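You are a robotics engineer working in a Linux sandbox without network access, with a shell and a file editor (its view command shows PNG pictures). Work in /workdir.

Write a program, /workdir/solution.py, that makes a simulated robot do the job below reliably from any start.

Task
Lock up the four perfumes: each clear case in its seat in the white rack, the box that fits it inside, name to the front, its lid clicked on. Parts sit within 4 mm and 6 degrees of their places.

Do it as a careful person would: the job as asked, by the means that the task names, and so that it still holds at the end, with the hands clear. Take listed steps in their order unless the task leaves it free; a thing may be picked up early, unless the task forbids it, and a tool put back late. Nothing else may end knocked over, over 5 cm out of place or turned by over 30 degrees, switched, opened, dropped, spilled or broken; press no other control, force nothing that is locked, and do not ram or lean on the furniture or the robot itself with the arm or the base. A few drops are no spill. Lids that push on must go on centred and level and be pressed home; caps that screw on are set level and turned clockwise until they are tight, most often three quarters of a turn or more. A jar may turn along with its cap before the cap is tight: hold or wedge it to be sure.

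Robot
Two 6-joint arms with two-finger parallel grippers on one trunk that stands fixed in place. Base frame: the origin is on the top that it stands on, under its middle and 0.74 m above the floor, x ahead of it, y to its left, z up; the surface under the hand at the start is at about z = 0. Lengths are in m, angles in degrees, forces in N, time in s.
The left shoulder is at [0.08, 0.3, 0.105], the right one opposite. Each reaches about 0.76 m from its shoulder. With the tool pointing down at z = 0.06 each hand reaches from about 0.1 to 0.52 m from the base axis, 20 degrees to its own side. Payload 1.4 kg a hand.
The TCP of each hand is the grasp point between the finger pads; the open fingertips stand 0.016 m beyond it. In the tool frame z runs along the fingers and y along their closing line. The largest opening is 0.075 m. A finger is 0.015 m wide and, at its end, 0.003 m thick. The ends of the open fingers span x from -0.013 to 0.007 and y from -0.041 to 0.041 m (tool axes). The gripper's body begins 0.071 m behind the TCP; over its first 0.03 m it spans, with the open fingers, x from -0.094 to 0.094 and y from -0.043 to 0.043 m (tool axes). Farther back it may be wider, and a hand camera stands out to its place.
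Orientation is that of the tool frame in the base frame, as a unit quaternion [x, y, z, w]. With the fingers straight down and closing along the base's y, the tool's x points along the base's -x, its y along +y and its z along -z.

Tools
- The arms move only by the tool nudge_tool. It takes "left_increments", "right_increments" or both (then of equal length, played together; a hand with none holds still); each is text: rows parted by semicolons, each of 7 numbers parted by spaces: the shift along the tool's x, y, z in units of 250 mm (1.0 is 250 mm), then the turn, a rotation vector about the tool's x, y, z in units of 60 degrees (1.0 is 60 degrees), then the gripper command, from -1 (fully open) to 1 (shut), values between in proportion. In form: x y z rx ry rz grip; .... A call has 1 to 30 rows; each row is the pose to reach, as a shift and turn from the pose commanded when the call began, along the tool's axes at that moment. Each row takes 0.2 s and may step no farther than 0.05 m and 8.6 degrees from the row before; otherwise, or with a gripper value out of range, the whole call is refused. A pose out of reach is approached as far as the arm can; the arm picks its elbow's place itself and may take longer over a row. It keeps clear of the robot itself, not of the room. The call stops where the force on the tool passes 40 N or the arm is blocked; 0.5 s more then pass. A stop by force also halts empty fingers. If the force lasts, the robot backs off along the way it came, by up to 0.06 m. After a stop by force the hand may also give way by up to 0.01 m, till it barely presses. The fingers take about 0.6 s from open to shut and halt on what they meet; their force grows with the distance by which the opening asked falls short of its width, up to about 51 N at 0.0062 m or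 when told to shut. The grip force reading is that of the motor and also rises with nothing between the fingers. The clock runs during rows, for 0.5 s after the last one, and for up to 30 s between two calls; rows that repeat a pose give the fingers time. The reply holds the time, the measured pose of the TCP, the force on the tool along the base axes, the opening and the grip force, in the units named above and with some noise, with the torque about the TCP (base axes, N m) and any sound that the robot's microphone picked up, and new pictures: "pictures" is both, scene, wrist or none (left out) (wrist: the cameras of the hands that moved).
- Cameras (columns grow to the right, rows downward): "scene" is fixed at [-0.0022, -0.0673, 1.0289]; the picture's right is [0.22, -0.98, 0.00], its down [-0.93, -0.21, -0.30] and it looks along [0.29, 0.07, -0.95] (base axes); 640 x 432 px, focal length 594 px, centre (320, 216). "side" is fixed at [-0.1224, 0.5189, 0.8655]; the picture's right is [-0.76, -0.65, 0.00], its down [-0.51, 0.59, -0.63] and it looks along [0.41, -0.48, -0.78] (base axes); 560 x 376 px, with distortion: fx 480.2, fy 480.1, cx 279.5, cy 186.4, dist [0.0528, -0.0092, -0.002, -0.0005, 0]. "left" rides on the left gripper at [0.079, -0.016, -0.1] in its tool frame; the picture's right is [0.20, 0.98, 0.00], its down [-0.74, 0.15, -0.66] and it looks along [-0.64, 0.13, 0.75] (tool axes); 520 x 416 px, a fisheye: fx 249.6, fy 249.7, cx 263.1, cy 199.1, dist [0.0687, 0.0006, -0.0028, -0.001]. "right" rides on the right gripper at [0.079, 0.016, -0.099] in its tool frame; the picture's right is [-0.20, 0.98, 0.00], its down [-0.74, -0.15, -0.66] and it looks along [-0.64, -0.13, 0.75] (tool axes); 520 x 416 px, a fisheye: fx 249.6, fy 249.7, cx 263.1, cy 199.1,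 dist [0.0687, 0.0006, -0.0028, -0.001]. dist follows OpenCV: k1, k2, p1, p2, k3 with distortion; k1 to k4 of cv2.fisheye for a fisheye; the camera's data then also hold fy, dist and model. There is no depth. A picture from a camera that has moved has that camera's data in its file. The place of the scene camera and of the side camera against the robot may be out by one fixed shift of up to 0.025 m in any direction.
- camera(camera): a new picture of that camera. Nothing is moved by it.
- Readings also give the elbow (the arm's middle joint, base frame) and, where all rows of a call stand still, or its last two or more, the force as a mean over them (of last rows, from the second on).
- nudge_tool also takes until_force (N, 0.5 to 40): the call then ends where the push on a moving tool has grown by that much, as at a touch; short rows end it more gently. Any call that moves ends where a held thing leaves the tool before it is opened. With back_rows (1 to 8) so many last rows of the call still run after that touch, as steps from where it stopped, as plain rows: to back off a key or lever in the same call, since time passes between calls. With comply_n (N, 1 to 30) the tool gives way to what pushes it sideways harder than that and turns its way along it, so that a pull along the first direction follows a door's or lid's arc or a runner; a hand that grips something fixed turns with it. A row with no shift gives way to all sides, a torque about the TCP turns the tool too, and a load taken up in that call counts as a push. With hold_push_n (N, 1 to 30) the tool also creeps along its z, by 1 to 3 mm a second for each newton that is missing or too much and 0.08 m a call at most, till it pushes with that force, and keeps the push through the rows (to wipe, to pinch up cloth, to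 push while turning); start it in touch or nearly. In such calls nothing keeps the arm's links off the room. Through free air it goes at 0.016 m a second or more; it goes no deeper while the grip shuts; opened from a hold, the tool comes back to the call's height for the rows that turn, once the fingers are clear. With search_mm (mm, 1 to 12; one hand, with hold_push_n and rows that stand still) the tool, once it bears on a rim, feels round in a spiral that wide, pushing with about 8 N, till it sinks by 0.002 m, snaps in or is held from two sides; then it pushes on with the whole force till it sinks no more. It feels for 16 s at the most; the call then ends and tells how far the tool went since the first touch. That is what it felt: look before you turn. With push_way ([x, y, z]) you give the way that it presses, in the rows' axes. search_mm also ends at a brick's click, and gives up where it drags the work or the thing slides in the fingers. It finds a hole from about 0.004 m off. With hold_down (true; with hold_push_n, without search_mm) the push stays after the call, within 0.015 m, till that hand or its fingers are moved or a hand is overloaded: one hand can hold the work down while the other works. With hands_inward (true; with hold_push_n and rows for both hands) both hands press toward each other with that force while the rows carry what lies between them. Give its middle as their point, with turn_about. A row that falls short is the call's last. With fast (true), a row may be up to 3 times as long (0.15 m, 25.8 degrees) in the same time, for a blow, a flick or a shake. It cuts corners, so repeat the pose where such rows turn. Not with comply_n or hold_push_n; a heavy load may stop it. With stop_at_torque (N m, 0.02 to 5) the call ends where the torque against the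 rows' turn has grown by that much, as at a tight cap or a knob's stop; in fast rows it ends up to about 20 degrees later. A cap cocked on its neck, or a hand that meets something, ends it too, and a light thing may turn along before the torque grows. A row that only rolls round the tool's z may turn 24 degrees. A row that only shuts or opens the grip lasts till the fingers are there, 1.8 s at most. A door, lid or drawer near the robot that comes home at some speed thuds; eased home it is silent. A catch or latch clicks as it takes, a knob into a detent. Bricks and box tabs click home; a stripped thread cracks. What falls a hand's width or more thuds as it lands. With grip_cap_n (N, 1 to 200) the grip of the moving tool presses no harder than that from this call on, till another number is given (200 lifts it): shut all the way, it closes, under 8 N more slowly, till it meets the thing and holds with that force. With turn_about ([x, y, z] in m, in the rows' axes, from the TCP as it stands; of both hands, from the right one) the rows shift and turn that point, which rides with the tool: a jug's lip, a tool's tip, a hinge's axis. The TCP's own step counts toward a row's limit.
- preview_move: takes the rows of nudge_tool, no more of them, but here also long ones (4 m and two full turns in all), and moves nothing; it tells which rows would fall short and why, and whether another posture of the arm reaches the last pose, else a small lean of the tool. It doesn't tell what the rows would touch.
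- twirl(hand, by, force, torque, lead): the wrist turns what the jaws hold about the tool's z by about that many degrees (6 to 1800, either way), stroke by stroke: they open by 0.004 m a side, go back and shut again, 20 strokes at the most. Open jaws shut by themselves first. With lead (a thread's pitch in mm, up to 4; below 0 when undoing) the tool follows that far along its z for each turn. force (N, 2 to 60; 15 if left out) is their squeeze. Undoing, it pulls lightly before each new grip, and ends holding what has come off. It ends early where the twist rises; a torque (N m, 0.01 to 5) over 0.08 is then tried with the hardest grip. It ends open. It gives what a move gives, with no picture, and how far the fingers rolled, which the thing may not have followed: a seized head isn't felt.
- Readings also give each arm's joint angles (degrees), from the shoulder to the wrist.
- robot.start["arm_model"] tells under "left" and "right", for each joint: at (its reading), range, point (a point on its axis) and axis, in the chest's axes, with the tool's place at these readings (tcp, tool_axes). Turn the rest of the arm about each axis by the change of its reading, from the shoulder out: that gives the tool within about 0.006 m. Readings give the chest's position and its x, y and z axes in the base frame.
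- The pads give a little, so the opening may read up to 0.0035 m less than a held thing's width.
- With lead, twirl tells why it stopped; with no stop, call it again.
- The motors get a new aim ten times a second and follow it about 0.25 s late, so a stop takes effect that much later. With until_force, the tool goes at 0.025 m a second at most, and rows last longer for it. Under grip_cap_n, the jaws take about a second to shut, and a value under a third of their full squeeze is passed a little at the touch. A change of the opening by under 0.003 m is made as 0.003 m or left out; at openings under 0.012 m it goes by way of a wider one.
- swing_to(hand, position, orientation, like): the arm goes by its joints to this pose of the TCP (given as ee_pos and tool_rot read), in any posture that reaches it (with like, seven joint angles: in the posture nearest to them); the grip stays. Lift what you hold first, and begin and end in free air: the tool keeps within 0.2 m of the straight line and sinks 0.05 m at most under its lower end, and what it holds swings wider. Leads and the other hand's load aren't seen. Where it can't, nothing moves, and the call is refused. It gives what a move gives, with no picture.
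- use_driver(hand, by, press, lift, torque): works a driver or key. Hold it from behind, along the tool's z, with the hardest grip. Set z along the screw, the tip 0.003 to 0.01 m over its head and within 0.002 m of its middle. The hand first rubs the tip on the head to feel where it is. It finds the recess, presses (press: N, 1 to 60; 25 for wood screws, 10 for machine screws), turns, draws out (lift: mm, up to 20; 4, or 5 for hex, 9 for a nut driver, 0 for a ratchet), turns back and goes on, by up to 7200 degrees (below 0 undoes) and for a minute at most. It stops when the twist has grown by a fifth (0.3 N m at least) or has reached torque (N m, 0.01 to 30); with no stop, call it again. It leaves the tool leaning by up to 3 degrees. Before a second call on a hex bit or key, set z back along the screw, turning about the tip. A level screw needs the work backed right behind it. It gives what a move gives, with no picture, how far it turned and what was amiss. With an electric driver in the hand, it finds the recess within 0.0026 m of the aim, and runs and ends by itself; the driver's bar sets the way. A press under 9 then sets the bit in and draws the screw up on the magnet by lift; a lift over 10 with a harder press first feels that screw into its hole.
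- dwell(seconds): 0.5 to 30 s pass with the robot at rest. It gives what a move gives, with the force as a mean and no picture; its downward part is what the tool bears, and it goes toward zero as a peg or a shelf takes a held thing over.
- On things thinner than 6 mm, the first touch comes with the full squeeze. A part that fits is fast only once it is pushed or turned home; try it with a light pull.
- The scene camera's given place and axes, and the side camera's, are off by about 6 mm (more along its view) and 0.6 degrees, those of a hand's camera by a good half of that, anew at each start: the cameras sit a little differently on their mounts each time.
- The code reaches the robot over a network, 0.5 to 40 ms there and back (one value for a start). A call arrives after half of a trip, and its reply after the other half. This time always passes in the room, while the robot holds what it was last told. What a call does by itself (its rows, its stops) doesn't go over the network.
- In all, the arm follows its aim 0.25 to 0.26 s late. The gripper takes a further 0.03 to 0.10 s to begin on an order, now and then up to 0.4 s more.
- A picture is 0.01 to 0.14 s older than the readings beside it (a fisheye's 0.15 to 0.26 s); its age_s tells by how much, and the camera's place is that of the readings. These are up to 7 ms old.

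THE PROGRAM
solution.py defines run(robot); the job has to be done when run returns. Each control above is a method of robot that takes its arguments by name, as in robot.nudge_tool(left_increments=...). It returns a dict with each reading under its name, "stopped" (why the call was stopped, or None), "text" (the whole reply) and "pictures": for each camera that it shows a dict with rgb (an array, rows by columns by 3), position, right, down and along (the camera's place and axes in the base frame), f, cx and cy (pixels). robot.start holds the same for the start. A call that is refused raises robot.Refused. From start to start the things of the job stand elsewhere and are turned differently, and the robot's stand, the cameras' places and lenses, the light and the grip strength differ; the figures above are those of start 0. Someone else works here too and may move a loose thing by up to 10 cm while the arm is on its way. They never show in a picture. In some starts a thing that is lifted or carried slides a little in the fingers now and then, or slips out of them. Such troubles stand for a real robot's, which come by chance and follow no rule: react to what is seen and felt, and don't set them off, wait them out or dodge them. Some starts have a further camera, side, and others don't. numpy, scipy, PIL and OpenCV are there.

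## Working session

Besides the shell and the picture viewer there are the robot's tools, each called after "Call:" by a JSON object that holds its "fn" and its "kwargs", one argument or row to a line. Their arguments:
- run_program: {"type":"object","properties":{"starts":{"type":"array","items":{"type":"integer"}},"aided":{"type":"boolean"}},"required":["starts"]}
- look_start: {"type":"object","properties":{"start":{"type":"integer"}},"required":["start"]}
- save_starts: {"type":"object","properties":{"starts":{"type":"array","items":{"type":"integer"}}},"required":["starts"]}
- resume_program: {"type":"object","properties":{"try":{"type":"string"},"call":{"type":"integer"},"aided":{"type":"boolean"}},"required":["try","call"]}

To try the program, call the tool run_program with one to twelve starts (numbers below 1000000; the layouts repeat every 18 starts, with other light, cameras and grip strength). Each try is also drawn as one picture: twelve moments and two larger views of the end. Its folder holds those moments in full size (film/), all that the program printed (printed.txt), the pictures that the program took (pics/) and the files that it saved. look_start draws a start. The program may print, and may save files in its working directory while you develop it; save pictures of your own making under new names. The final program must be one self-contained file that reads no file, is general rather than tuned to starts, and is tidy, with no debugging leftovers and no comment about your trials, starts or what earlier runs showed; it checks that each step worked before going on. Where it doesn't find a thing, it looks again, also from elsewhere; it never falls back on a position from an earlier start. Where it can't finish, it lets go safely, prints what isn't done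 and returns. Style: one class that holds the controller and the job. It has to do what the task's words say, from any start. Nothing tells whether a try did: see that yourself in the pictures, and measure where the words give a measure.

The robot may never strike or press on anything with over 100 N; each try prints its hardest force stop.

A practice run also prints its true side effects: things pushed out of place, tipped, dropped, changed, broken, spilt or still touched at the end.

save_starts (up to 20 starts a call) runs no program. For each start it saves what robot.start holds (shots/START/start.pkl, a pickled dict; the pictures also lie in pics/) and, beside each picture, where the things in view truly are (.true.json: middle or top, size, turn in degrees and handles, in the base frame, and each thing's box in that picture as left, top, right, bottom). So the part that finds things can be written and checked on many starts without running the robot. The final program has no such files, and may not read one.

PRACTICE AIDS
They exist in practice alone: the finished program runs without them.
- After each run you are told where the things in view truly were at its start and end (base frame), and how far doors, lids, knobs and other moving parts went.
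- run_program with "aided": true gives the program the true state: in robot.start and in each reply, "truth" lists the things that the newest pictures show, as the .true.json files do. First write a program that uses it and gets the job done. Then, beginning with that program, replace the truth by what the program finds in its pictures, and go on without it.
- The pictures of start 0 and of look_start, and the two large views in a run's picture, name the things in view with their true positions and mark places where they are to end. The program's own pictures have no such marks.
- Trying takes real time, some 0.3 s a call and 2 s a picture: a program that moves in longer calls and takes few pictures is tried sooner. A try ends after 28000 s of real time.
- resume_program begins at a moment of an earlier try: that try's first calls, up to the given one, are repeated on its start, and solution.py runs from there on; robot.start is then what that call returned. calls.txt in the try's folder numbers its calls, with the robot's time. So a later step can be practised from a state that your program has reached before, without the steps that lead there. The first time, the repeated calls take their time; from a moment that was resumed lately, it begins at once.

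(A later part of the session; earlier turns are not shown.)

```bash
cd /workdir; cat src/p0* src/p1*
```

```text
"""Lock up four perfumes: cases into the rack, boxes into the cases, lids clicked on.

The hand cameras do all the seeing. The edges of each thing are fitted in every picture, and one
Kalman filter holds the poses of the things together with the errors of both arms.
A thing's frame lies in the middle of its foot: x along its width, -y to its front, z up.
"""
from types import SimpleNamespace

import cv2
import numpy as np
from scipy.spatial.transform import Rotation

DEG = np.pi / 180
SIDE = {'left': 1, 'right': -1}
OTHER = {'left': 'right', 'right': 'left'}

# The parts, from the tall set to the squat one.
SETS = ('tall', 'slim', 'broad', 'squat')
SIZES = {'case': [(0.045 + 0.012 * i, 0.043, 0.108 - 0.016 * i) for i in range(4)],
         'box': [(0.036 + 0.012 * i, 0.034, 0.118 - 0.016 * i) for i in range(4)],
         'lid': [(0.051 + 0.012 * i, 0.049, 0.029) for i in range(4)]}
RACK_SIZE = (0.36, 0.08, 0.022)
LEAFLET_SIZE = (0.42, 0.193, 0.265)
SEATS = (-0.1425, -0.0655, 0.0235, 0.1245)
SEAT_FLOOR = 0.008
CASE_FLOOR = 0.004
LID_OVERLAP = 0.0065

# What the parts look like.
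CORNER, STEP, LINE = range(3)
STRIP = (0.349, 0.016)
SEAT_ROOM, CHAMFER = 0.00125, 0.0015
RINGS, RING_INSET = (0.0011, 0.0109), 0.0005
ROUNDING = {'case': (0.5, 0), 'box': (0.1, 0.00023), 'lid': (0.34, 0.00011)}  # how far corners seem cut: pixels, m
DOT = 0.008
DISC, LABEL = 0.62, (0.08, 0.38)
BOX_COLOURS = ((24, 0.25, 0.7), (-80, 0.35, 1.5), (126, 0.4, 1.5), (13, 0.7, 2.5))

# The arms.
LINKS = ((0.02, 0, 0), (0, 0, 0.264), (0.245, 0, 0.06), (0.074, 0, 0), (0, 0, 0), (0.1663, 0, -0.044))
LOW = np.array([-75, -80, 20, -88, 2, -118]) * DEG
HIGH = np.array([110, 110, 172, 88, 178, 118]) * DEG
BAND = np.array([0.4, 1.2, 1.05, 1.45, 1.35, 0.85]) * DEG
SCATTER = np.array([0.1, 0.15, 0.22, 0.15, 0.15, 0.15]) * DEG
STIFFNESS = np.array([80, 80, 80, 10, 10, 10])
PARK = np.array([0, -39, 102, 78, 90, 0]) * DEG
SURVEY = np.array([[0, -39, 102, 78, 90, 0], [28, -18, 97, 62, 120, -100], [62, -17, 98, 71, 114, 33],
                   [26, -25, 101, 76, 109, 85], [8, -25, 114, 68, 51, 85], [-22, -41, 109, 76, 70, 84]]) * DEG
OPEN = 0.075
GRIP = {'case': 30, 'box': 22, 'lid': 35}
SQUASH = 0.0003
TOLERANCE = {'case': 0.0006, 'box': 0.0008, 'lid': 0.0005}
HOPS = ((0, 0), (0, 0), (0.0016, 0), (-0.0016, 0), (0, 0.0014), (0, -0.0014))  # toward the camera and across its view
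REGRIP = 2.5
PATIENCE = 12

# The robot's stand and the arms' feet: (x, y, size).
STAND = ((0, 0, (0.12, 0.12, 0.08)), (0, 0, (0.06, 0.06, 1)), (0.06, 0.3, (0.08, 0.2, 0.02)), (0.06, -0.3, (0.08, 0.2, 0.02)),
         (0.06, 0.3, (0.13, 0.12, 0.16)), (0.06, -0.3, (0.13, 0.12, 0.16)))


def shift(x, y, z):
    """Pure translations; the arguments may be arrays."""
    p = np.stack(np.broadcast_arrays(x, y, z), -1)
    T = np.tile(np.eye(4), p.shape[:-1] + (1, 1))
    T[..., :3, 3] = p
    return T


def turn(axis, angle):
    """Pure rotations about a coordinate axis; the angle may be an array."""
    T = np.tile(np.eye(4), np.shape(angle) + (1, 1))
    i, j = (axis + 1) % 3, (axis + 2) % 3
    T[..., i, i] = T[..., j, j] = np.cos(angle)
    T[..., j, i] = np.sin(angle)
    T[..., i, j] = -T[..., j, i]
    return T


def frame(rotation, position):
    T = np.eye(4)
    T[:3, :3], T[:3, 3] = rotation, position
    return T


def inv(T):
    out = np.array(T)
    out[..., :3, :3] = np.swapaxes(T[..., :3, :3], -1, -2)
    out[..., :3, 3:] = -out[..., :3, :3] @ T[..., :3, 3:]
    return out


def apply(T, points):
    return points @ np.swapaxes(T[..., :3, :3], -1, -2) + T[..., None, :3, 3]


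def from_twist(d):
    """The pose that has the translation d[:3] and the rotation vector d[3:]."""
    return frame(Rotation.from_rotvec(d[3:]).as_matrix(), d[:3])


def to_twist(T):
    return np.r_[T[:3, 3], Rotation.from_matrix(T[:3, :3]).as_rotvec()]


def adjoint(T):
    """Carries a small twist from the frame T into the frame in which T is given."""
    A = np.zeros((6, 6))
    A[:3, :3] = A[3:, 3:] = T[:3, :3]
    A[:3, 3:] = np.cross(T[:3, 3], T[:3, :3].T).T
    return A


def unit(v):
    return v / (np.linalg.norm(v, axis=-1, keepdims=True) + 1e-12)


def spread(position, degrees):
    """Six standard deviations from those of the position (m) and of the rotation (degrees)."""
    return np.r_[np.broadcast_to(position, 3), np.broadcast_to(degrees, 3) * DEG]


def chain(hand, q):
    """The frames of the six joints and of the tool, by the readings q."""
    s = SIDE[hand]
    angles = (q - np.array([0, 0, 90, 0, 90, 0]) * DEG) * [-s, 1, 1, 1, s, -s]
    T, frames = shift(0.06, 0.3 * s, 0.105), []
    for k, axis in enumerate((2, 1, 1, 1, 2, 0)):
        frames.append(T @ turn(axis, angles[..., k]))
        T = frames[-1] @ shift(*LINKS[k])
    return frames + [T @ turn(1, np.pi / 2)]


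def jacobian(hand, q):
    """The tool's twist, in its own axes, for a turn of each joint."""
    s = SIDE[hand]
    *joints, tool = chain(hand, q)
    return np.stack([sign * adjoint(inv(tool) @ T)[:, 3 + axis]
                     for T, axis, sign in zip(joints, (2, 1, 1, 1, 2, 0), (-s, 1, 1, 1, s, -s))], 1)


def joints_for(hand, T):
    """Inverse kinematics. Out of reach, the elbow comes out straight, which is past its limit."""
    s, x, y, z = SIDE[hand], T[..., :3, 0], T[..., :3, 1], T[..., :3, 2]
    wrist = T[..., :3, 3] - 0.1663 * z - 0.044 * x - [0.06, 0.3 * s, 0.105]
    azimuth = np.arctan2(wrist[..., 1], wrist[..., 0])
    c, n = np.cos(azimuth), np.sin(azimuth)
    pitch = np.arctan2(-z[..., 2], c * z[..., 0] + n * z[..., 1])
    yaw = np.arcsin(np.clip(c * z[..., 1] - n * z[..., 0], -1, 1))
    out = np.hypot(wrist[..., 0], wrist[..., 1]) - 0.02 - 0.074 * np.cos(pitch)
    up = wrist[..., 2] + 0.074 * np.sin(pitch)
    d, upper, fore = np.hypot(out, up), 0.264, np.hypot(0.245, 0.06)
    shoulder = np.arctan2(out, up) - np.arccos(np.clip((d * d + upper ** 2 - fore ** 2) / (2 * d * upper), -1, 1))
    elbow = np.arccos(np.clip((d * d - upper ** 2 - fore ** 2) / (2 * fore * upper), -1, 1)) + np.arctan2(0.06, 0.245)
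    top = np.stack([c * np.sin(pitch), n * np.sin(pitch), np.cos(pitch)], -1)
    roll = np.arctan2((y * top).sum(-1), -(x * top).sum(-1))
    return np.stack([-s * azimuth, shoulder, elbow, pitch - shoulder - elbow + np.pi / 2,
                     np.pi / 2 + s * yaw, -s * roll], -1)


def raised(q, share):
    """Readings drawn up and back by this share of the way to the parking posture."""
    return q + share * (PARK - q) * [0, 1, 1, 1, 0.5, 0]


def box_distance(points, T, size):
    """Signed distance of points from a block that stands on the origin of T."""
    half = np.asarray(size) / 2
    d = np.abs((points - T[:3, 3]) @ T[:3, :3] - [0, 0, half[2]]) - half
    return np.linalg.norm(np.maximum(d, 0), axis=-1) + np.minimum(d.max(-1), 0)


def box_points(size, counts):
    """A grid of points through a block, corners included."""
    axes = [np.linspace(-0.5, 0.5, n) * s for n, s in zip(counts, size)]
    return np.stack(np.meshgrid(*axes), -1).reshape(-1, 3) + [0, 0, size[2] / 2]


def sameness(ways, directions):
    """A cost for looking from these ways, after the given directions have been tried."""
    return 3 * np.exp(6 * (ways @ np.transpose(directions) - 1)).sum(1)


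def rests(thing):
    """The six ways in which a thing can rest on the table, upright first, with its middle over the origin."""
    turns = [np.eye(4), turn(0, np.pi / 2), turn(1, np.pi / 2), turn(0, np.pi), turn(0, -np.pi / 2), turn(1, -np.pi / 2)]
    return [shift(0, 0, np.abs(T[2, :3]) @ thing.size / 2) @ T @ shift(0, 0, -thing.size[2] / 2) for T in turns]


class Trouble(Exception):
    """A step did not work and has to be begun anew."""


class PerfumeLocker:
    STRAY = spread(0.0008, 0.2)

    def __init__(self, robot):
        self.robot = robot
        self.reply = robot.start
        self.random = np.random.default_rng(0)
        self.arms, self.things, self.snapped, self.clutter = {}, {}, False, 0.55
        self.mean, self.slot, self.cov = {}, {}, np.zeros((0, 0))
        for hand in SIDE:
            q = self.readings(hand)
            self.arms[hand] = SimpleNamespace(
                q=q, aim=q.copy(), side=np.zeros(6), opening=OPEN, grip=-1.0, held=None, camera=None, white=None,
                adrift=False, centre=0.0, lead=np.array([BAND, BAND]) - np.array([0, 0, 0.3, 0.35, 0, 0]) * DEG)
            self.add_state((hand, 'zero'), np.zeros(6), np.full(6, 2 * DEG))
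            self.add_state((hand, 'play'), np.array([0.15, 0, 0, 0.25, 0.25, 0.25]) * DEG, np.full(6, 0.1 * DEG))
            self.add_state((hand, 'base'), np.eye(4), spread(0.01, 0.8))
            self.add_state((hand, 'mount'), np.eye(4), spread(0.004, 1.5))
            self.add_state((hand, 'stray'), np.eye(4), self.STRAY)
        self.add_thing('rack', 'rack', None, RACK_SIZE)
        self.add_thing('leaflet', 'leaflet', None, LEAFLET_SIZE)
        for kind, sizes in SIZES.items():
            for index, size in enumerate(sizes):
                self.add_thing(f'{SETS[index]} {kind}', kind, index, size)

    def add_thing(self, name, kind, index, size):
        """A thing's sides are the other frames that fit its outline; its marks tell how likely each of them is.

        Where two of its lengths are nearly the same, a quarter turn leads to another side.
        """
        thing = self.things[name] = SimpleNamespace(
            name=name, kind=kind, index=index, size=np.array(size), outline=self.outline(kind, size), parent=None,
            found=False, fallen=False, done=False, setbacks=0, stand=None, bad_grip=False)
        middle, axis = shift(0, 0, size[2] / 2), 1 if abs(size[0] - size[2]) < 0.005 else 2
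        square = abs(size[0] - size[3 - axis]) < 0.005
        thing.sides = np.array([middle @ turn(axis, k * np.pi / 2) @ turn(0, over) @ inv(middle)
                                for over in ((0,) if kind == 'case' else (0, np.pi))
                                for k in range(0, 4 if kind == 'box' else 2, 1 if square else 2)])
        thing.quarter = thing.sides[1] if square else None
        thing.marks = np.zeros(len(thing.sides))
        self.add_state(name, np.eye(4), np.zeros(6))

    def readings(self, hand):
        return np.delete(self.reply[hand + '_joint angles'], 2) * DEG

    # ------------------------------------------------------------------ the filter

    def add_state(self, key, value, sigma):
        n = len(self.cov)
        self.mean[key], self.slot[key] = value, slice(n, n + 6)
        self.cov = np.pad(self.cov, (0, 6))
        self.loosen(key, sigma)

    def loosen(self, key, sigma):
        """Adds doubt: six standard deviations, or a matrix whose columns are independent errors."""
        root = np.diag(sigma) if sigma.ndim == 1 else sigma
        self.cov[self.slot[key], self.slot[key]] += root @ root.T

    def slack(self, thing):
        """How a thing may shift unseen: between the fingers, in its place or on the table."""
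        if thing.parent in SIDE:
            return adjoint(inv(self.mean[thing.name])) * spread([0.003, 0.0007, 0.003], [0.7, 2, 0.7])
        size = 1 if thing.parent else 3
        return adjoint(frame(self.pose(thing.name)[:3, :3].T, 0)) * spread([0.001, 0.001, 0], [0, 0, 1]) * size

    def scale_error(self, key, factor):
        self.cov[self.slot[key]] *= factor
        self.cov[:, self.slot[key]] *= factor

    def hand_pose(self, hand, q):
        """Where the tool truly is at the readings q."""
        m = self.mean
        true = q + m[hand, 'zero'] - m[hand, 'play'] * self.arms[hand].side
        return m[hand, 'base'] @ chain(hand, true)[-1] @ m[hand, 'mount'] @ m[hand, 'stray']

    def hand_joints(self, hand, pose, side=0):
        """The readings at which the tool truly has this pose, with the gears' play on this side."""
        m = self.mean
        true = joints_for(hand, inv(m[hand, 'base']) @ pose @ inv(m[hand, 'mount'] @ m[hand, 'stray']))
        return true - m[hand, 'zero'] + m[hand, 'play'] * side

    def pose(self, name):
        if name is None:
            return np.eye(4)
        if name in SIDE:
            return self.hand_pose(name, self.arms[name].q)
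        return self.pose(self.things[name].parent) @ self.mean[name]

    def sensitivity(self, name):
        """How the pose of a hand or thing, in its own axes, depends on the filter's errors."""
        J = np.zeros((6, len(self.cov)))
        if name in SIDE:
            arm, stray = self.arms[name], self.mean[name, 'stray']
            joints = adjoint(inv(self.mean[name, 'mount'] @ stray)) @ jacobian(name, arm.q + self.mean[name, 'zero'])
            J[:, self.slot[name, 'base']] = adjoint(inv(self.pose(name)) @ self.mean[name, 'base'])
            J[:, self.slot[name, 'zero']] = joints
            J[:, self.slot[name, 'play']] = -joints * arm.side
            J[:, self.slot[name, 'mount']] = adjoint(inv(stray))
            J[:, self.slot[name, 'stray']] = np.eye(6)
        elif name is not None:
            J = adjoint(inv(self.mean[name])) @ self.sensitivity(self.things[name].parent)
            J[:, self.slot[name]] += np.eye(6)
        return J

    def relative(self, base, name):
        """The pose of one thing in the frame of another, and its sensitivity."""
        T = inv(self.pose(base)) @ self.pose(name)
        return T, self.sensitivity(name) - adjoint(inv(T)) @ self.sensitivity(base)

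    def correct(self, J, residual):
        """Takes in measurements that have been scaled to unit noise."""
        gain = np.linalg.solve(J @ self.cov @ J.T + np.eye(len(J)), J @ self.cov).T
        keep = np.eye(len(self.cov)) - gain @ J
        self.cov = keep @ self.cov @ keep.T + gain @ gain.T
        step = gain @ residual
        for key, value in self.mean.items():
            d = step[self.slot[key]]
            self.mean[key] = value + d if value.ndim == 1 else value @ from_twist(d)

    def attach(self, name, parent):
        """From now on the thing rides on this hand or thing (None is the table)."""
        F = np.eye(len(self.cov))
        pose, F[self.slot[name]] = self.relative(parent, name)
        self.mean[name], self.things[name].parent = pose, parent
        self.cov = F @ self.cov @ F.T

    def reset(self, name, parent, pose, sigma):
        """Forgets what was known of a thing and begins with this guess."""
        self.mean[name], self.things[name].parent, self.things[name].found = pose, parent, True
        self.scale_error(name, 0)
        self.loosen(name, sigma)

    def relabel(self, thing, change):
        """Turns a thing's frame to another of its sides."""
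        F = np.eye(len(self.cov))
        F[self.slot[thing.name], self.slot[thing.name]] = adjoint(inv(change))
        self.mean[thing.name], self.cov = self.mean[thing.name] @ change, F @ self.cov @ F.T
        thing.sides = inv(change) @ thing.sides

    def arm_moved(self, hand, path):
        """Follows the gears' play along a path of readings and lets the stray error drift."""
        arm, key, travel = self.arms[hand], (hand, 'stray'), 0
        start = arm.q
        for q in path:
            arm.side = np.clip(arm.side + (q - arm.q) / (0.3 * DEG), -1, 1)
            travel += np.abs(q - arm.q).max()
            arm.q = q
        keep = np.exp(-np.abs(arm.q - start).max() / 0.4 - min(travel, 0.03))
        self.mean[key] = from_twist(keep * to_twist(self.mean[key]))
        self.scale_error(key, keep)
        self.loosen(key, self.STRAY * np.sqrt(1 - keep ** 2))
```

```bash
cd /workdir; cat src/p2.py
```

```text
    # ------------------------------------------------------------------ pictures and edges

    @staticmethod
    def outline(kind, size):
        """Points on a thing's edges.

        An edge is a CORNER between the faces with the normals a and b, or else a STEP or a LINE
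        on the face with the normal a, with b across it, toward the side that is less like the thing.
        """
        (w, d, h), (x, y, z), edges = size, np.eye(3), []

        def rectangle(middle, u, v, style, normal, sign=1):
            for p, q in ((u, v), (-u, v), (v, u), (-v, u)):
                edges.append((middle + p - q, middle + p + q, style, normal, sign * unit(p)))

        if kind == 'rack':
            rectangle(h * z, w / 2 * x, d / 2 * y, STEP, z)
            rectangle(-d / 2 * y + (h / 2 + 0.0008) * z, STRIP[0] / 2 * x, STRIP[1] / 2 * z, STEP, -y, -1)
            del edges[3]
            for seat, case in zip(SEATS, SIZES['case']):
                for style, out, up in ((CORNER, SEAT_ROOM + CHAMFER, h), (STEP, SEAT_ROOM, h - CHAMFER)):
                    rectangle(seat * x + up * z, (case[0] / 2 + out) * x, (case[1] / 2 + out) * y, style, z, -1)
                    edges[-4:] = [(*e[:3], z, unit(z + e[4])) if style == CORNER else (*e[:3], unit(z + e[4]), unit(e[4] - z))
                                  for e in edges[-4:]]
        elif kind == 'leaflet':
            up, normal, foot = np.array([0, 0.5, 0.866]), np.array([0, -0.866, 0.5]), np.array([0, -d / 2, 0.002])
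            edges += [(foot + s * up - 0.2 * x, foot + s * up + 0.2 * x, LINE, normal, up) for s in (0.009, 0.138, 0.268)]
            edges += [(foot + s * x + 0.01 * up, foot + s * x + 0.268 * up, LINE, normal, x) for s in (-0.203, -0.068, 0.068, 0.203)]
        else:
            if kind == 'case':
                for height in (RINGS[0], h - RINGS[1]):
                    rectangle(height * z, (w / 2 - RING_INSET) * x, (d / 2 - RING_INSET) * y, LINE, 0 * z)
            else:
                rectangle(0 * z, w / 2 * x, d / 2 * y, CORNER, -z)
            rectangle(h * z, w / 2 * x, d / 2 * y, CORNER, z)
            edges += [(a * w / 2 * x + b * d / 2 * y, a * w / 2 * x + b * d / 2 * y + h * z, CORNER, a * x, b * y)
                      for a in (-1, 1) for b in (-1, 1)]
        rows = []
        for k, (start, end, style, a, b) in enumerate(edges):
            length = np.linalg.norm(end - start)
            count = max(3, int(length / {'rack': 0.006, 'leaflet': 0.012, 'case': 0.004}.get(kind, 0.003)))
            rows += [(start + (end - start) * s / length, unit(end - start), style, a, b, k)
                     for s in np.linspace(0.003, length - 0.003, count)]
        if kind == 'lid':
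            for k, angle in enumerate(np.arange(12) * 30 * DEG):
                out = np.array([np.cos(angle), np.sin(angle), 0])
                rows.append((h * z + DOT * out, np.cross(z, out), STEP, z, -out, len(edges) + k // 3))
        return SimpleNamespace(**dict(zip(('points', 'along', 'style', 'a', 'b', 'edge'), map(np.array, zip(*rows)))))

    @staticmethod
    def project(picture, points):
        """Pixels of points in the camera's frame."""
        lens = picture.lens
        radius = np.hypot(points[..., 0], points[..., 1]) + 1e-9
        angle = np.minimum(np.arctan2(radius, points[..., 2]), 1.5)
        k, square = [float(v) for v in lens['dist']], angle * angle
        scale = angle * (1 + square * (k[0] + square * (k[1] + square * (k[2] + square * k[3])))) / radius
        return np.stack([lens['f'] * points[..., 0] * scale + lens['cx'], lens['fy'] * points[..., 1] * scale + lens['cy']], -1)

    @staticmethod
    def lookup(image, pixels):
        """The nearest pixels' values; outside the picture, those of its border."""
        return image[np.clip(pixels[..., 1] + 0.5, 0, image.shape[0] - 1).astype(np.int32),
                     np.clip(pixels[..., 0] + 0.5, 0, image.shape[1] - 1).astype(np.int32)]

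    def picture(self, hand):
        """A new picture of the hand's camera, with its colours balanced and the gripper masked out."""
        arm, data = self.arms[hand], self.robot.camera(camera=hand)['pictures'][hand]
        if arm.camera is None:
            axes = Rotation.from_matrix(np.array([data['right'], data['down'], data['along']]).T)
            arm.camera = inv(chain(hand, arm.q)[-1]) @ frame(axes.as_matrix(), data['position'])
        rgb = data['rgb'].astype(np.float32)
        picture = SimpleNamespace(hand=hand, lens=data, q=arm.q, side=arm.side, cues={}, used=set())
        logs = np.log(rgb[::3, ::3] + 10)
        level = np.percentile(logs[..., 1], 90)
        chroma = (logs - logs[..., 1:2])[logs[..., 1] > level - 0.4]
        arm.white = np.median(chroma, 0) if arm.white is None else arm.white
        for _ in range(4):
            near = np.linalg.norm(chroma - arm.white, axis=1)
            arm.white = np.median(chroma[near <= max(0.07, np.percentile(near, 5))], 0)
        picture.rgb = ((rgb + 10) / np.exp(level + arm.white)).astype(np.float32)
        picture.free = self.free_pixels(picture)
        return picture

    def free_pixels(self, picture):
        """Where the picture shows neither a gripper nor the lens's rim."""
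        lens, camera = picture.lens, inv(self.camera_pose(picture))
        rows, columns = np.indices(picture.rgb.shape[:2])
        grippers = {hand: np.zeros(rows.shape, np.uint8) for hand in SIDE}
        for hand in SIDE:
            points = self.hand_points(self.reply[hand + '_grip_width'])
            fingers = points[points[:, 3] == 0, :3]
            for part in (fingers[fingers[:, 1] > 0], fingers[fingers[:, 1] < 0],
                         box_points((0.09, 0.1, 0.06), (3, 9, 5)) + [-0.045, 0, -0.13]):
                part = apply(camera @ self.pose(hand), part)
                if part[:, 2].min() > 0:
                    cv2.fillConvexPoly(grippers[hand], cv2.convexHull(self.project(picture, part).astype(np.int32)), 1)
        own, dark = grippers[picture.hand], cv2.blur(picture.rgb.max(2), (3, 3)) < 0.55
        hidden = (cv2.dilate(own, np.ones((21, 21))) > 0) & dark | (cv2.erode(own, np.ones((15, 15))) > 0)
        hidden |= (cv2.erode(grippers[OTHER[picture.hand]], np.ones((3, 3))) > 0) & dark
        hidden |= np.hypot(columns - lens['cx'], rows - lens['cy']) > 288
        hidden[[0, -1]] = hidden[:, [0, -1]] = True
        return cv2.dilate(hidden.astype(np.uint8), np.ones((7, 7))) == 0

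    @staticmethod
    def cue(picture, thing):
        """How much each pixel looks like the thing: about 1 on it and 0 on the table."""
        key = (thing.kind, thing.index if thing.kind == 'box' else None)
        if key not in picture.cues:
            red, green, blue = cv2.split(np.log(cv2.GaussianBlur(picture.rgb, (0, 0), 0.6)))
            if thing.kind == 'case':
                cue = np.clip(((green + blue) / 2 - red) / 0.1, -2, 4) * np.clip((green + 1.5) / 0.5, 0, 1)
            elif thing.kind == 'rack':
                cue = 1 + green / 0.3
            elif thing.kind == 'lid':
                cue = np.clip((-np.maximum(np.maximum(red, green), blue) - 0.3) / 0.6, -0.3, 1.3)
            elif thing.kind == 'leaflet':
                grey = cv2.GaussianBlur(green, (0, 0), 0.5)
                cue = np.clip(cv2.morphologyEx(grey, cv2.MORPH_BLACKHAT, np.ones((7, 7))) / 0.06, 0, 1.5)
            else:
                hue, least, most = BOX_COLOURS[thing.index]
                strength = np.hypot(red - green, blue - green)
                off = np.angle(np.exp(1j * (np.arctan2(blue - green, red - green) - hue * DEG)))
                cue = np.exp(-(off / (30 * DEG)) ** 4) * np.clip(strength / least, 0, 1) * np.clip(4 - 3 * strength / most, 0, 1)
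            picture.cues[key] = cue.astype(np.float32)
        return picture.cues[key]

    def unhidden(self, eye, points, thing):
        """Which points of a thing no other thing hides from the eye (all in the table's frame). Cases blur a box."""
        free, blurred = np.ones(points.shape[:-1], bool), thing is not None and thing.kind == 'box'
        for other in self.things.values():
            if other.found and other is not thing and other.kind in ('rack', 'box', 'lid', 'case' * blurred):
                T = inv(self.pose(other.name) @ shift(0, 0, other.size[2] / 2))
                start = apply(T, eye[None])[0]
                way, half = apply(T, points) - start + 1e-12, other.size / 2 + 0.001
                a, b = (-half - start) / way, (half - start) / way
                enter, leave = np.minimum(a, b).max(-1), np.maximum(a, b).min(-1)
                free &= ~((enter < leave) & (enter < 1) & (leave > 0))
        return free

    def edges_in_view(self, picture, thing, pose):
        """The thing's edge points that show if it has this pose in the camera's frame."""
        model, camera = thing.outline, self.pose(picture.hand) @ self.arms[picture.hand].camera
        points = apply(pose, model.points)
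        pixels = self.project(picture, points)
        sight = unit(inv(pose)[:3, 3] - model.points)
        face_a, face_b = (sight * model.a).sum(1), (sight * model.b).sum(1)
        corner = model.style == CORNER
        solid = thing.kind in ('box', 'lid')
        inner = corner & (face_a > 0.15) & (face_b > 0.15) & solid
        rim = (face_a * face_b < 0) & (np.maximum(face_a, face_b) > 0.13 * solid)
        shown = np.where(corner, rim | inner, (face_a > 0.2 * (np.abs(model.a).max(1) > 0.8)) | ~model.a.any(1))
        shown &= self.lookup(picture.free, pixels) & self.unhidden(camera[:3, 3], apply(camera, points), thing)
        slope = np.stack([self.project(picture, points + 1e-5 * axis) - pixels for axis in pose[:3, :3].T], -1) / 1e-5
        along = np.einsum('nij,nj->ni', slope, model.along)
        shown &= np.linalg.norm(along, axis=1) > 0.25 * np.linalg.norm(slope, axis=(1, 2)) / np.sqrt(2)
        normal = unit(along[:, ::-1] * [1, -1])
        gradient = np.einsum('ni,nij->nj', normal, slope)
        outward = np.where((gradient * (model.b + model.a * corner[:, None])).sum(1) < 0, -1, 1)[:, None]
        blur, radius = ROUNDING.get(thing.kind, (0, 0))
        cut = (corner & ~inner) * (blur + radius * (np.abs(gradient) * np.abs(model.a + model.b)).sum(1))
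        pixels = pixels - cut[:, None] * normal * outward
        return SimpleNamespace(
            pixels=pixels[shown], normal=(normal * outward)[shown], inner=inner[shown], index=np.flatnonzero(shown),
            J=(np.c_[gradient, np.cross(model.points, gradient)] * outward)[shown],
            line=model.style[shown] == LINE, edge=model.edge[shown])

    def edge_strength(self, picture, thing, edges, reach):
        """How well an edge fits at each half pixel across each edge point; 1 is a clear edge."""
        offsets = np.arange(-2 * reach - 5, 2 * reach + 6) / 2
        grid = edges.pixels[:, None] + offsets[:, None] * edges.normal[:, None]
        along, image = edges.normal[:, None, ::-1] * [1, -1], np.dstack([self.cue(picture, thing), picture.rgb])
        profile = np.mean([cv2.remap(image, (grid + s * along).astype(np.float32), None, cv2.INTER_CUBIC,
                                     borderMode=cv2.BORDER_REPLICATE) for s in (-2, -1, 0, 1, 2)], 0)
        cue, rgb, middle = profile[..., 0], profile[..., 1:], profile[:, 5:-5, 0]
        fall = cue[:, 3:-7] - cue[:, 7:-3]
        if thing.kind in ('case', 'leaflet'):
            ridge = middle - (cue[:, :-10] + cue[:, 10:]) / 2
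            light = np.log(np.maximum(rgb[..., 1], 0.02))
            if thing.kind == 'case':
                flanks = np.maximum(light[:, :-10], light[:, 10:])
                ridge = np.maximum(ridge, 2 * (light[:, 5:-5] - flanks) * (flanks < -0.7))
            step = np.clip(fall / 0.2, -1, 2) * 0.6 + np.clip((light[:, 7:-3] - light[:, 3:-7]) / 0.08, -0.5, 2) * 0.5
            strength = np.where(edges.line[:, None], ridge / 0.3, step)
        else:
            change = np.linalg.norm(rgb[:, 3:-7] - rgb[:, 7:-3], axis=2) / (0.1 + rgb.mean((1, 2)))[:, None] / 0.15
            strength = change * np.where(edges.inner[:, None], 0.7, np.where(fall > -0.02, 1, 0.3 * (thing.kind == 'box')))
        return np.maximum(strength, 0) * self.lookup(picture.free, grid[:, 5:-5])

    def search_step(self, strength, J, mean, cov):
        """The twist, drawn from the given spread, that lays the most edge points on edges."""
        weight, table = np.linalg.inv(cov), np.minimum(strength, 1.3).astype(np.float32) ** 0.7
        table -= 0.7 * cv2.blur(table, (25, 1))
        centre, scatter, rows = np.zeros(6), cov, np.arange(len(J))
        for _ in range(9):
            width = np.sqrt(np.einsum('ij,jk,ik', J, scatter, J) / len(J))
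            smooth = cv2.GaussianBlur(cv2.dilate(table, np.ones((1, 2 * int(0.4 * width) + 1))), (0, 1), max(0.5, 0.3 * width))
            tries = centre + self.random.standard_normal((700, 6)) @ np.linalg.cholesky(scatter + 1e-14 * np.eye(6)).T
            columns = np.clip(2 * tries @ J.T + table.shape[1] / 2, 0, table.shape[1] - 1).astype(int)
            score = 100 * smooth[rows, columns].mean(1) - 0.7 * (((tries - mean) @ weight) * (tries - mean)).sum(1)
            best = tries[np.argsort(-score)[:35]]
            centre, scatter = best.mean(0), 0.9 * np.cov(best.T) + 0.2 * scatter
        return best[:5].mean(0)

    def fit(self, picture, thing, guess, cov):
        """Fits a thing's edges, from a guess of its pose in the camera's frame and that guess's covariance."""
        pose, limit = guess, 40
        for stage in range(6):
            edges = self.edges_in_view(picture, thing, pose)
            if (~edges.inner).sum() < 12:
                return None
            J, back = edges.J, to_twist(inv(pose) @ guess)
            reach = int(np.clip(3 * np.sqrt(np.einsum('ij,jk,ik', J, cov, J) / len(J)), 3, limit))
            strength = self.edge_strength(picture, thing, edges, reach)
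            if reach > 3:
                near = np.linalg.inv(np.linalg.inv(cov) + J.T @ J / len(J) / limit ** 2 * 4)
                pose = pose @ from_twist(self.search_step(strength, J, back, near if stage else cov))
                limit = max(3, reach // 3)
                continue
            offsets, rows = np.arange(-6, 7) / 2, np.arange(len(J))
            k = np.clip((strength * np.exp(-offsets ** 2 / 10)).argmax(1), 1, 11)
            k = np.clip(k + np.argmax([strength[rows, k + i] for i in (-1, 0, 1)], 0) - 1, 1, 11)
            before, peak, after = (strength[rows, k + i] for i in (-1, 0, 1))
            found = offsets[k] + 0.5 * np.clip(0.5 * (before - after) / np.minimum(before - 2 * peak + after, -1e-6), -1, 1)
            clear, step = np.clip(peak, 0, 1) ** 2 * (peak > 0.3), np.zeros(6)
            for _ in range(6):
                share = clear / (1 + ((found - J @ step) / 0.7) ** 2) ** 2
                weight = share / (0.35 ** 2 + np.bincount(edges.edge, share)[edges.edge] * 0.25 ** 2)
                information = J.T @ (J * weight[:, None])
                step = np.linalg.solve(information + np.linalg.inv(cov), J.T @ (weight * found) + np.linalg.solve(cov, back))
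            pose, limit = pose @ from_twist(step), 3
            if stage > 0 and np.abs(J @ step).mean() < 0.15 or stage == 5:
                break
        error = found - J @ step
        matched = ((np.abs(error) < 1) & (peak > 0.4))[~edges.inner]
        return SimpleNamespace(pose=pose, information=information, pull=J.T @ (weight * error), edges=edges, error=error,
                               weight=share, quality=matched.mean(), count=len(matched), peak=peak)

    def measure(self, picture, thing, slack, drop=0):
        """Fits a thing near where it is expected, or a drop below; slack is how far it may have moved unseen."""
        hand, mount = picture.hand, self.arms[picture.hand].camera
        pose, J = self.relative(hand, thing.name)
        cov = J @ self.cov @ J.T + slack @ slack.T + np.diag(spread(0.0005, 0.3) ** 2)
        return self.fit(picture, thing, inv(mount) @ shift(*-drop * self.pose(hand)[2, :3]) @ pose, cov)

    def evidence(self, picture, thing, fit):
        """A fit as measurements for the filter."""
        pose, J = self.relative(picture.hand, thing.name)
        scale = spread(0.001, 1)
        values, vectors = np.linalg.eigh(fit.information * np.outer(scale, scale))
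        values, vectors = values[values > 1e-3], vectors[:, values > 1e-3]
        offset = to_twist(inv(pose) @ self.arms[picture.hand].camera @ fit.pose) / scale
        residual = vectors.T @ offset + vectors.T @ (fit.pull * scale) / values
        weight = 1 / np.sqrt(1 / values + 0.1 ** 2)
        return weight[:, None] * (vectors.T / scale) @ J, weight * residual
```

```bash
cd /workdir; cat src/p2b.py
```

```text
    # ------------------------------------------------------------------ finding things

    def camera_pose(self, picture):
        return self.hand_pose(picture.hand, picture.q) @ self.arms[picture.hand].camera

    def recall(self, hand, state):
        """Sets the filter's arm to the readings and play of an earlier moment."""
        self.arm_moved(hand, [state.q])
        self.arms[hand].side = state.side

    def revisit(self, pictures, step):
        """Applies a step to earlier pictures, each with its arm as it was then, till one gives True."""
        now = {hand: SimpleNamespace(q=arm.q, side=arm.side) for hand, arm in self.arms.items()}
        try:
            for picture in pictures:
                self.recall(picture.hand, picture)
                if step(picture) is True:
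                    return True
            return False
        finally:
            for hand, state in now.items():
                self.recall(hand, state)

    @staticmethod
    def merit(thing, fit):
        """By how many edge points a fit is better than one that merely convinces."""
        if fit is None or fit.count < 15:
            return -1
        return (fit.quality - (0.6 if thing.kind in ('case', 'rack') or thing.parent else 0.7)) * fit.count - 4

    def refit(self, picture, thing, scale):
        """Fits a thing with this multiple of its slack.

        A held thing may have slid down; a nearly square one on the table is tried both ways round.
        """
        fit = self.measure(picture, thing, scale * self.slack(thing))
        if scale > 1 and thing.parent in SIDE:
            slid = [self.measure(picture, thing, 2 * self.slack(thing), drop) for drop in (0.008, 0.016)]
            return max([fit, *slid], key=lambda f: self.merit(thing, f))
        if thing.quarter is not None and thing.parent is None:
            self.relabel(thing, thing.quarter)
            other = self.measure(picture, thing, scale * self.slack(thing))
            merits, turned = np.maximum([self.merit(thing, f) for f in (fit, other)], 0), np.abs(thing.sides[:, 0, 0]) > 0.5
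            thing.marks += 0.1 * merits[turned.astype(int)]
            if turned[thing.marks.argmax()]:
                return other
            self.relabel(thing, inv(thing.quarter))
        return fit

    def track(self, picture, watched=()):
        """Updates the filter from all known things in a picture and returns their fits.

        The watched things are those that may have shifted.
        """
        fits, first, camera = {}, True, inv(self.camera_pose(picture))
        things = [t for t in self.things.values() if t.found and t.kind != 'leaflet' and t.name not in picture.used]
        rank = {t.name: len(self.edges_in_view(picture, t, camera @ self.pose(t.name)).J) * (0.4 if t.kind == 'case' else 1)
                for t in things}
        for thing in sorted(things, key=lambda t: (t.name in watched, t.parent in SIDE, -rank[t.name])):
            for scale in (1, 4) if thing.name in watched else (0.4,):
                fit = fits[thing.name] = self.refit(picture, thing, scale)
                if self.merit(thing, fit) >= 0 or scale == 1 and self.bears_out(picture, thing, fit):
                    break
            else:
                continue
            if self.surprise(picture, thing, fit) > 4:
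                if first and thing.parent not in SIDE:
                    self.loosen((picture.hand, 'stray'), 2 * self.STRAY)
                self.loosen(thing.name, scale * self.slack(thing))
            self.correct(*self.evidence(picture, thing, fit))
            picture.used.add(thing.name)
            thing.marks += [self.mark_score(thing, picture, fit.pose @ side) for side in thing.sides]
            first = False
        return fits

    def bears_out(self, picture, thing, fit):
        """Whether a faint fit will do, because it shows a held or seated thing just where it is expected."""
        return bool(thing.parent and fit and fit.count >= 25 and fit.quality > 0.5 and self.surprise(picture, thing, fit) < 4)

    def surprise(self, picture, thing, fit):
        """How far a fit lies from what the filter expects, in standard deviations."""
        J, residual = self.evidence(picture, thing, fit)
        return np.sqrt(residual @ np.linalg.solve(J @ self.cov @ J.T + np.eye(len(J)), residual))

    def contrast(self, thing, poses, pictures, width):
        """For each pose, how much more the pictures look like the thing just inside its outline than outside."""
        model = thing.outline
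        k = np.arange(len(model.points))[::max(1, len(model.points) // 70)]
        corner, line = model.style[k] == CORNER, model.style[k] == LINE
        out = width * (model.b[k] + model.a[k] * corner[:, None])
        probes = np.vstack([model.points[k] - out * ~line[:, None], model.points[k] + out * (1 + line[:, None] / 2),
                            model.points[k] - 1.5 * out]).astype(np.float32)
        total, count = np.zeros(len(poses)), np.zeros(len(poses))
        for picture in pictures:
            camera = self.camera_pose(picture)
            local = (inv(camera) @ poses).astype(np.float32)
            sight = inv(local)[:, None, :3, 3] - model.points[k]
            face_a, face_b = (sight * model.a[k]).sum(-1), (sight * model.b[k]).sum(-1)
            inside, outside, beyond = np.split(self.project(picture, apply(local, probes)), 3, 1)
            shown = np.where(corner, face_a * face_b < 0, face_a >= 0) & self.lookup(picture.free, inside) & self.lookup(picture.free, outside)
            cue = cv2.GaussianBlur(self.cue(picture, thing), (0, 0), 1)
            around = self.lookup(cue, outside)
            step = self.lookup(cue, inside) - np.where(line, (around + self.lookup(cue, beyond)) / 2, around)
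            weight = shown * np.clip(0.35 / np.linalg.norm(local[:, :3, 3], axis=1), 0, 1)[:, None] ** 2
            scale = np.where(line, 0.2, 0.35 if thing.kind == 'case' else 0.6)
            total += (np.clip(step / scale, -0.5, 1) * weight).sum(1)
            count += weight.sum(1)
        return total / (count + 0.15 * len(k))

    def candidates(self, thing, pictures, area, rest, count):
        """The best places (score, pose) for a thing that rests in the given way within an area (x, x, y, y)."""
        x, y = np.meshgrid(np.arange(*area[:2], 0.006), np.arange(*area[2:], 0.006))
        if thing.kind in SIZES:
            yaws, core, height = np.arange(0, 180, 10) * DEG, 0.6 * thing.size.min(), np.abs(rest[2, :3]) @ thing.size
            core = box_points((core, core, 0.6 * height), (2, 2, 2)) + [0, 0, 0.2 * height]
            votes, seen = np.zeros((2, *x.shape))
            for picture in pictures:
                pixels = self.project(picture, apply(inv(self.camera_pose(picture)) @ shift(x, y, 0), core))
                free = self.lookup(picture.free, pixels)
                votes += (free * np.clip(self.lookup(cv2.blur(self.cue(picture, thing), (3, 3)), pixels) / 0.4, 0, 1)).mean(-1)
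                seen += free.mean(-1)
            share = cv2.GaussianBlur(votes / (seen + 0.3), (0, 0), 1.5)
            for *place, size in STAND:
                share[box_distance(np.dstack([x, y, 0 * x]), shift(*place, 0), size) < 0.015] = 0
            peak = np.where(share > 0.3, share / np.maximum(cv2.dilate(share, np.ones((7, 7))), 0.3) + 0.3 * share, 0).ravel()
            keep = np.argsort(-peak)[:min(450, (peak > 0.9).sum())]
            x, y = x.ravel()[keep], y.ravel()[keep]
        else:
            x, y, yaws = x.ravel(), y.ravel(), np.arange(-115, -64, 2.5) * DEG
        poses = (shift(x, y, 0)[:, None] @ turn(2, yaws) @ rest).reshape(-1, 4, 4)
        if not len(poses):
            return []
        scores = np.concatenate([self.contrast(thing, poses[k:k + 2000], pictures, 0.004) for k in range(0, len(poses), 2000)])
        found = []
        for _ in range(count):
            pose = poses[scores.argmax()]
            scores[np.linalg.norm(poses[:, :2, 3] - pose[:2, 3], axis=1) < 0.02] = -1
            for size in (1, 0.4):
                dx, dy, angle = self.random.normal(0, size, (3, 120)) * [[0.002], [0.002], [(yaws[1] - yaws[0]) / 2]]
                near = pose @ inv(rest) @ shift(dx, dy, 0) @ turn(2, angle) @ rest
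                fine = self.contrast(thing, near, pictures, 0.0025)
                pose = near[fine.argmax()]
            found.append((fine.max(), pose))
        return sorted(found, key=lambda f: -f[0])

    def find_rack(self, picture):
        """Finds the rack in a picture, which also shows the main errors of that arm."""
        rack, fits = self.things['rack'], []
        _, J = self.relative(picture.hand, None)
        for _, pose in self.candidates(rack, [picture], (0.25, 0.5, -0.18, 0.19), np.eye(4), 4):
            camera = adjoint(inv(pose)) @ J
            cov = 0.2 * camera @ self.cov @ camera.T + np.diag(spread(0.004, 1.5) ** 2)
            fits.append(self.fit(picture, rack, inv(self.camera_pose(picture)) @ pose, cov))
        fit = max(filter(None, fits), key=lambda f: f.quality, default=None)
        if fit is None or fit.count < 180 or fit.quality < 0.8:
            return False
        if not rack.found:
            seen = self.camera_pose(picture) @ fit.pose
            self.reset('rack', None, shift(*seen[:2, 3], 0) @ turn(2, np.arctan2(seen[1, 0], seen[0, 0])),
                       spread([0.05, 0.05, 0], [0, 0, 10]))
        self.correct(*self.evidence(picture, rack, fit))
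        picture.used.add('rack')
        return True

    @staticmethod
    def overlap(thing, pose, other, other_pose):
        return box_distance(apply(pose, box_points(thing.size, (5, 4, 5))), other_pose, other.size).min() < -0.006

    def options(self, thing, pictures, area, rest):
        """The likely places (score, pose) for a thing that no known thing takes up."""
        known = [t for t in self.things.values() if t.found and t.kind != 'leaflet' and thing.kind != 'rack']
        return [(score, pose) for score, pose in self.candidates(thing, pictures, area, rest, 4)
                if score > 0.3 and not any(self.overlap(thing, pose, t, self.pose(t.name)) for t in known)]

    def adopt(self, thing, pose):
        """Begins anew with a thing that was seen at this pose. Only a fall turns it over."""
        self.reset(thing.name, None, pose, np.zeros(6))
        self.loosen(thing.name, self.slack(thing))
        thing.marks = (0.2 if thing.fallen else 50) * (pose @ thing.sides)[:, 2, 2]

    def find_standing(self, kind, pictures, area):
        """Finds the things of a kind, each in a place of its own."""
        choices = [(0, [])]
        for thing in (t for t in self.things.values() if t.kind == kind):
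            options = self.options(thing, pictures, area, np.eye(4))
            choices += [(total + score, chosen + [(thing, pose)]) for total, chosen in choices for score, pose in options
                        if not any(self.overlap(thing, pose, *other) for other in chosen)]
            choices = sorted(choices, key=lambda c: -c[0])[:30]
        for thing, pose in choices[0][1]:
            self.adopt(thing, pose)

    def find_lost(self, thing, pictures, area):
        """Finds a thing that may stand or lie anywhere in an area, or be at its goal. Tells whether it did."""
        ways = rests(thing)[:{'rack': 1, 'case': 6}.get(thing.kind, 3)]
        options = sorted((o for rest in ways for o in self.options(thing, pictures, area, rest)), key=lambda o: -o[0])
        options = [(pose, spread(0.003, 2)) for _, pose in options[:6]]
        if thing.kind in SIZES:
            parent, pose, _ = self.goal(thing)
            options.append((self.pose(parent) @ pose, spread(0.005, 4)))
        scores = []
        for pose, sigma in options:
            fits = [self.fit(p, thing, inv(self.camera_pose(p)) @ pose, np.diag(sigma ** 2)) for p in pictures]
            merits = np.array([self.merit(thing, fit) for fit in fits if fit is not None and fit.count >= 25])
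            scores.append(np.maximum(merits, -5).sum() if (merits > 0).sum() >= max(2, len(merits) / 2) else -np.inf)
        if not np.isfinite(max(scores, default=-np.inf)):
            return False
        pose, sigma = options[np.argmax(scores)]
        thing.fallen |= (pose @ thing.sides)[:, 2, 2].max() < 0.9
        self.adopt(thing, pose)
        if np.argmax(scores) == len(options) - 1 and thing.kind in SIZES:
            self.loosen(thing.name, sigma)
            thing.marks += 50 * np.trace(thing.sides, axis1=1, axis2=2)  # it got there as it was held
        self.revisit(pictures, lambda picture: self.track(picture, [thing.name]))
        return True

    def mark_score(self, thing, picture, pose):
        """How well a thing's marks show if it has this pose in the camera's frame; 1 is a clear view.

        A lid has a yellow dot on its top, a box has a disc on its front and a label on its back.
        """
        (w, d, h), score, camera = thing.size, 0, self.camera_pose(picture)

        def patch(face, across, up):
            """The colours on a face's grid of points, where they show, and how good the view is."""
            across, up = np.meshgrid(across, up)
            points = apply(pose @ face, np.dstack([across, 0 * up, up]))
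            pixels, middle = self.project(picture, points), points.mean((0, 1))
            shown = self.lookup(picture.free, pixels) & self.unhidden(camera[:3, 3], apply(camera, points), thing)
            view = np.clip((unit(middle) @ (pose @ face)[:3, 1] - 0.15) / 0.4, 0, 1) * min(0.3 / np.linalg.norm(middle), 1)
            return self.lookup(picture.rgb, pixels), shown.all(1), view

        if thing.kind == 'lid':
            colours, shown, view = patch(shift(0, 0, h) @ turn(0, -np.pi / 2), [-0.003, 0.003], [-0.003, 0.003])
            red, _, blue = colours.mean((0, 1))
            score = (1 if red > 1.6 * blue else -1) * shown.all() * view
        elif thing.kind == 'box':
            across = np.array([-0.4, -0.36, -0.12, -0.04, 0.04, 0.12, 0.36, 0.4]) * w
            for half, (low, high) in enumerate(((DISC * h - 0.22 * w, DISC * h + 0.22 * w), np.multiply(LABEL, h))):
                colours, shown, view = patch(turn(2, half * np.pi) @ shift(0, -d / 2, 0), across, np.arange(low, high, 0.002))
                middle, left, right = (np.log(part.mean(1)) for part in (colours[:, 2:6], colours[:, :2], colours[:, 6:]))
                change = np.minimum(np.linalg.norm(middle - left, axis=1), np.linalg.norm(middle - right, axis=1))
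                marked = change ** 2 / (change ** 2 + (0.65 * BOX_COLOURS[thing.index][1]) ** 2) - 0.4
                score += (marked * shown).sum() / 5 * view
        return score

    def orient(self, thing):
        """Turns a thing's frame to match its marks. Returns how sure its top, and a box's front, then are."""
        scores = thing.marks + 0.002 * np.trace(thing.sides, axis1=1, axis2=2)
        self.relabel(thing, thing.sides[scores.argmax()])
        rivals = (thing.sides[:, 2, 2] < 0.5) | (thing.sides[:, 1, 1] < 0.5) & (thing.kind == 'box')
        return scores.max() - scores[rivals].max(initial=-np.inf)

    def read_survey(self, pictures):
        """Finds everything in pictures from all over the table."""
        own = {hand: [p for p in pictures if p.hand == hand] for hand in SIDE}
        if not all(self.revisit(own[hand], self.find_rack) for hand in SIDE):
            self.things['rack'].found = False
            raise Trouble('the rack is not in sight')
        self.revisit(pictures, self.track)
        for kind, views, area in (('lid', pictures, (0.06, 0.42, -0.42, 0.42)), ('box', own['right'], (0.1, 0.66, -0.52, 0)),
                                  ('case', own['left'], (0.1, 0.66, 0, 0.56))):
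            self.find_standing(kind, views, area)
            self.revisit(pictures, self.track)
            for thing in self.things.values():
                if thing.kind == kind and not any(thing.name in p.used for p in pictures):
                    self.reset(thing.name, None, shift(np.mean(area[:2]), np.mean(area[2:]), 0), np.zeros(6))
                    thing.found = False
        x, y = self.pose('rack')[:2, 3]
        area = (x + 0.16, x + 0.28, y - 0.1, y + 0.13)
        _, pose = self.candidates(self.things['leaflet'], own['left'][:2] + own['right'][:2], area, np.eye(4), 2)[0]
        self.reset('leaflet', None, pose, np.zeros(6))
        cases = [self.pose(t.name)[1, 3] for t in self.things.values() if t.kind == 'case' and t.found]
        self.clutter = max(cases, default=0.35) + 0.08
```

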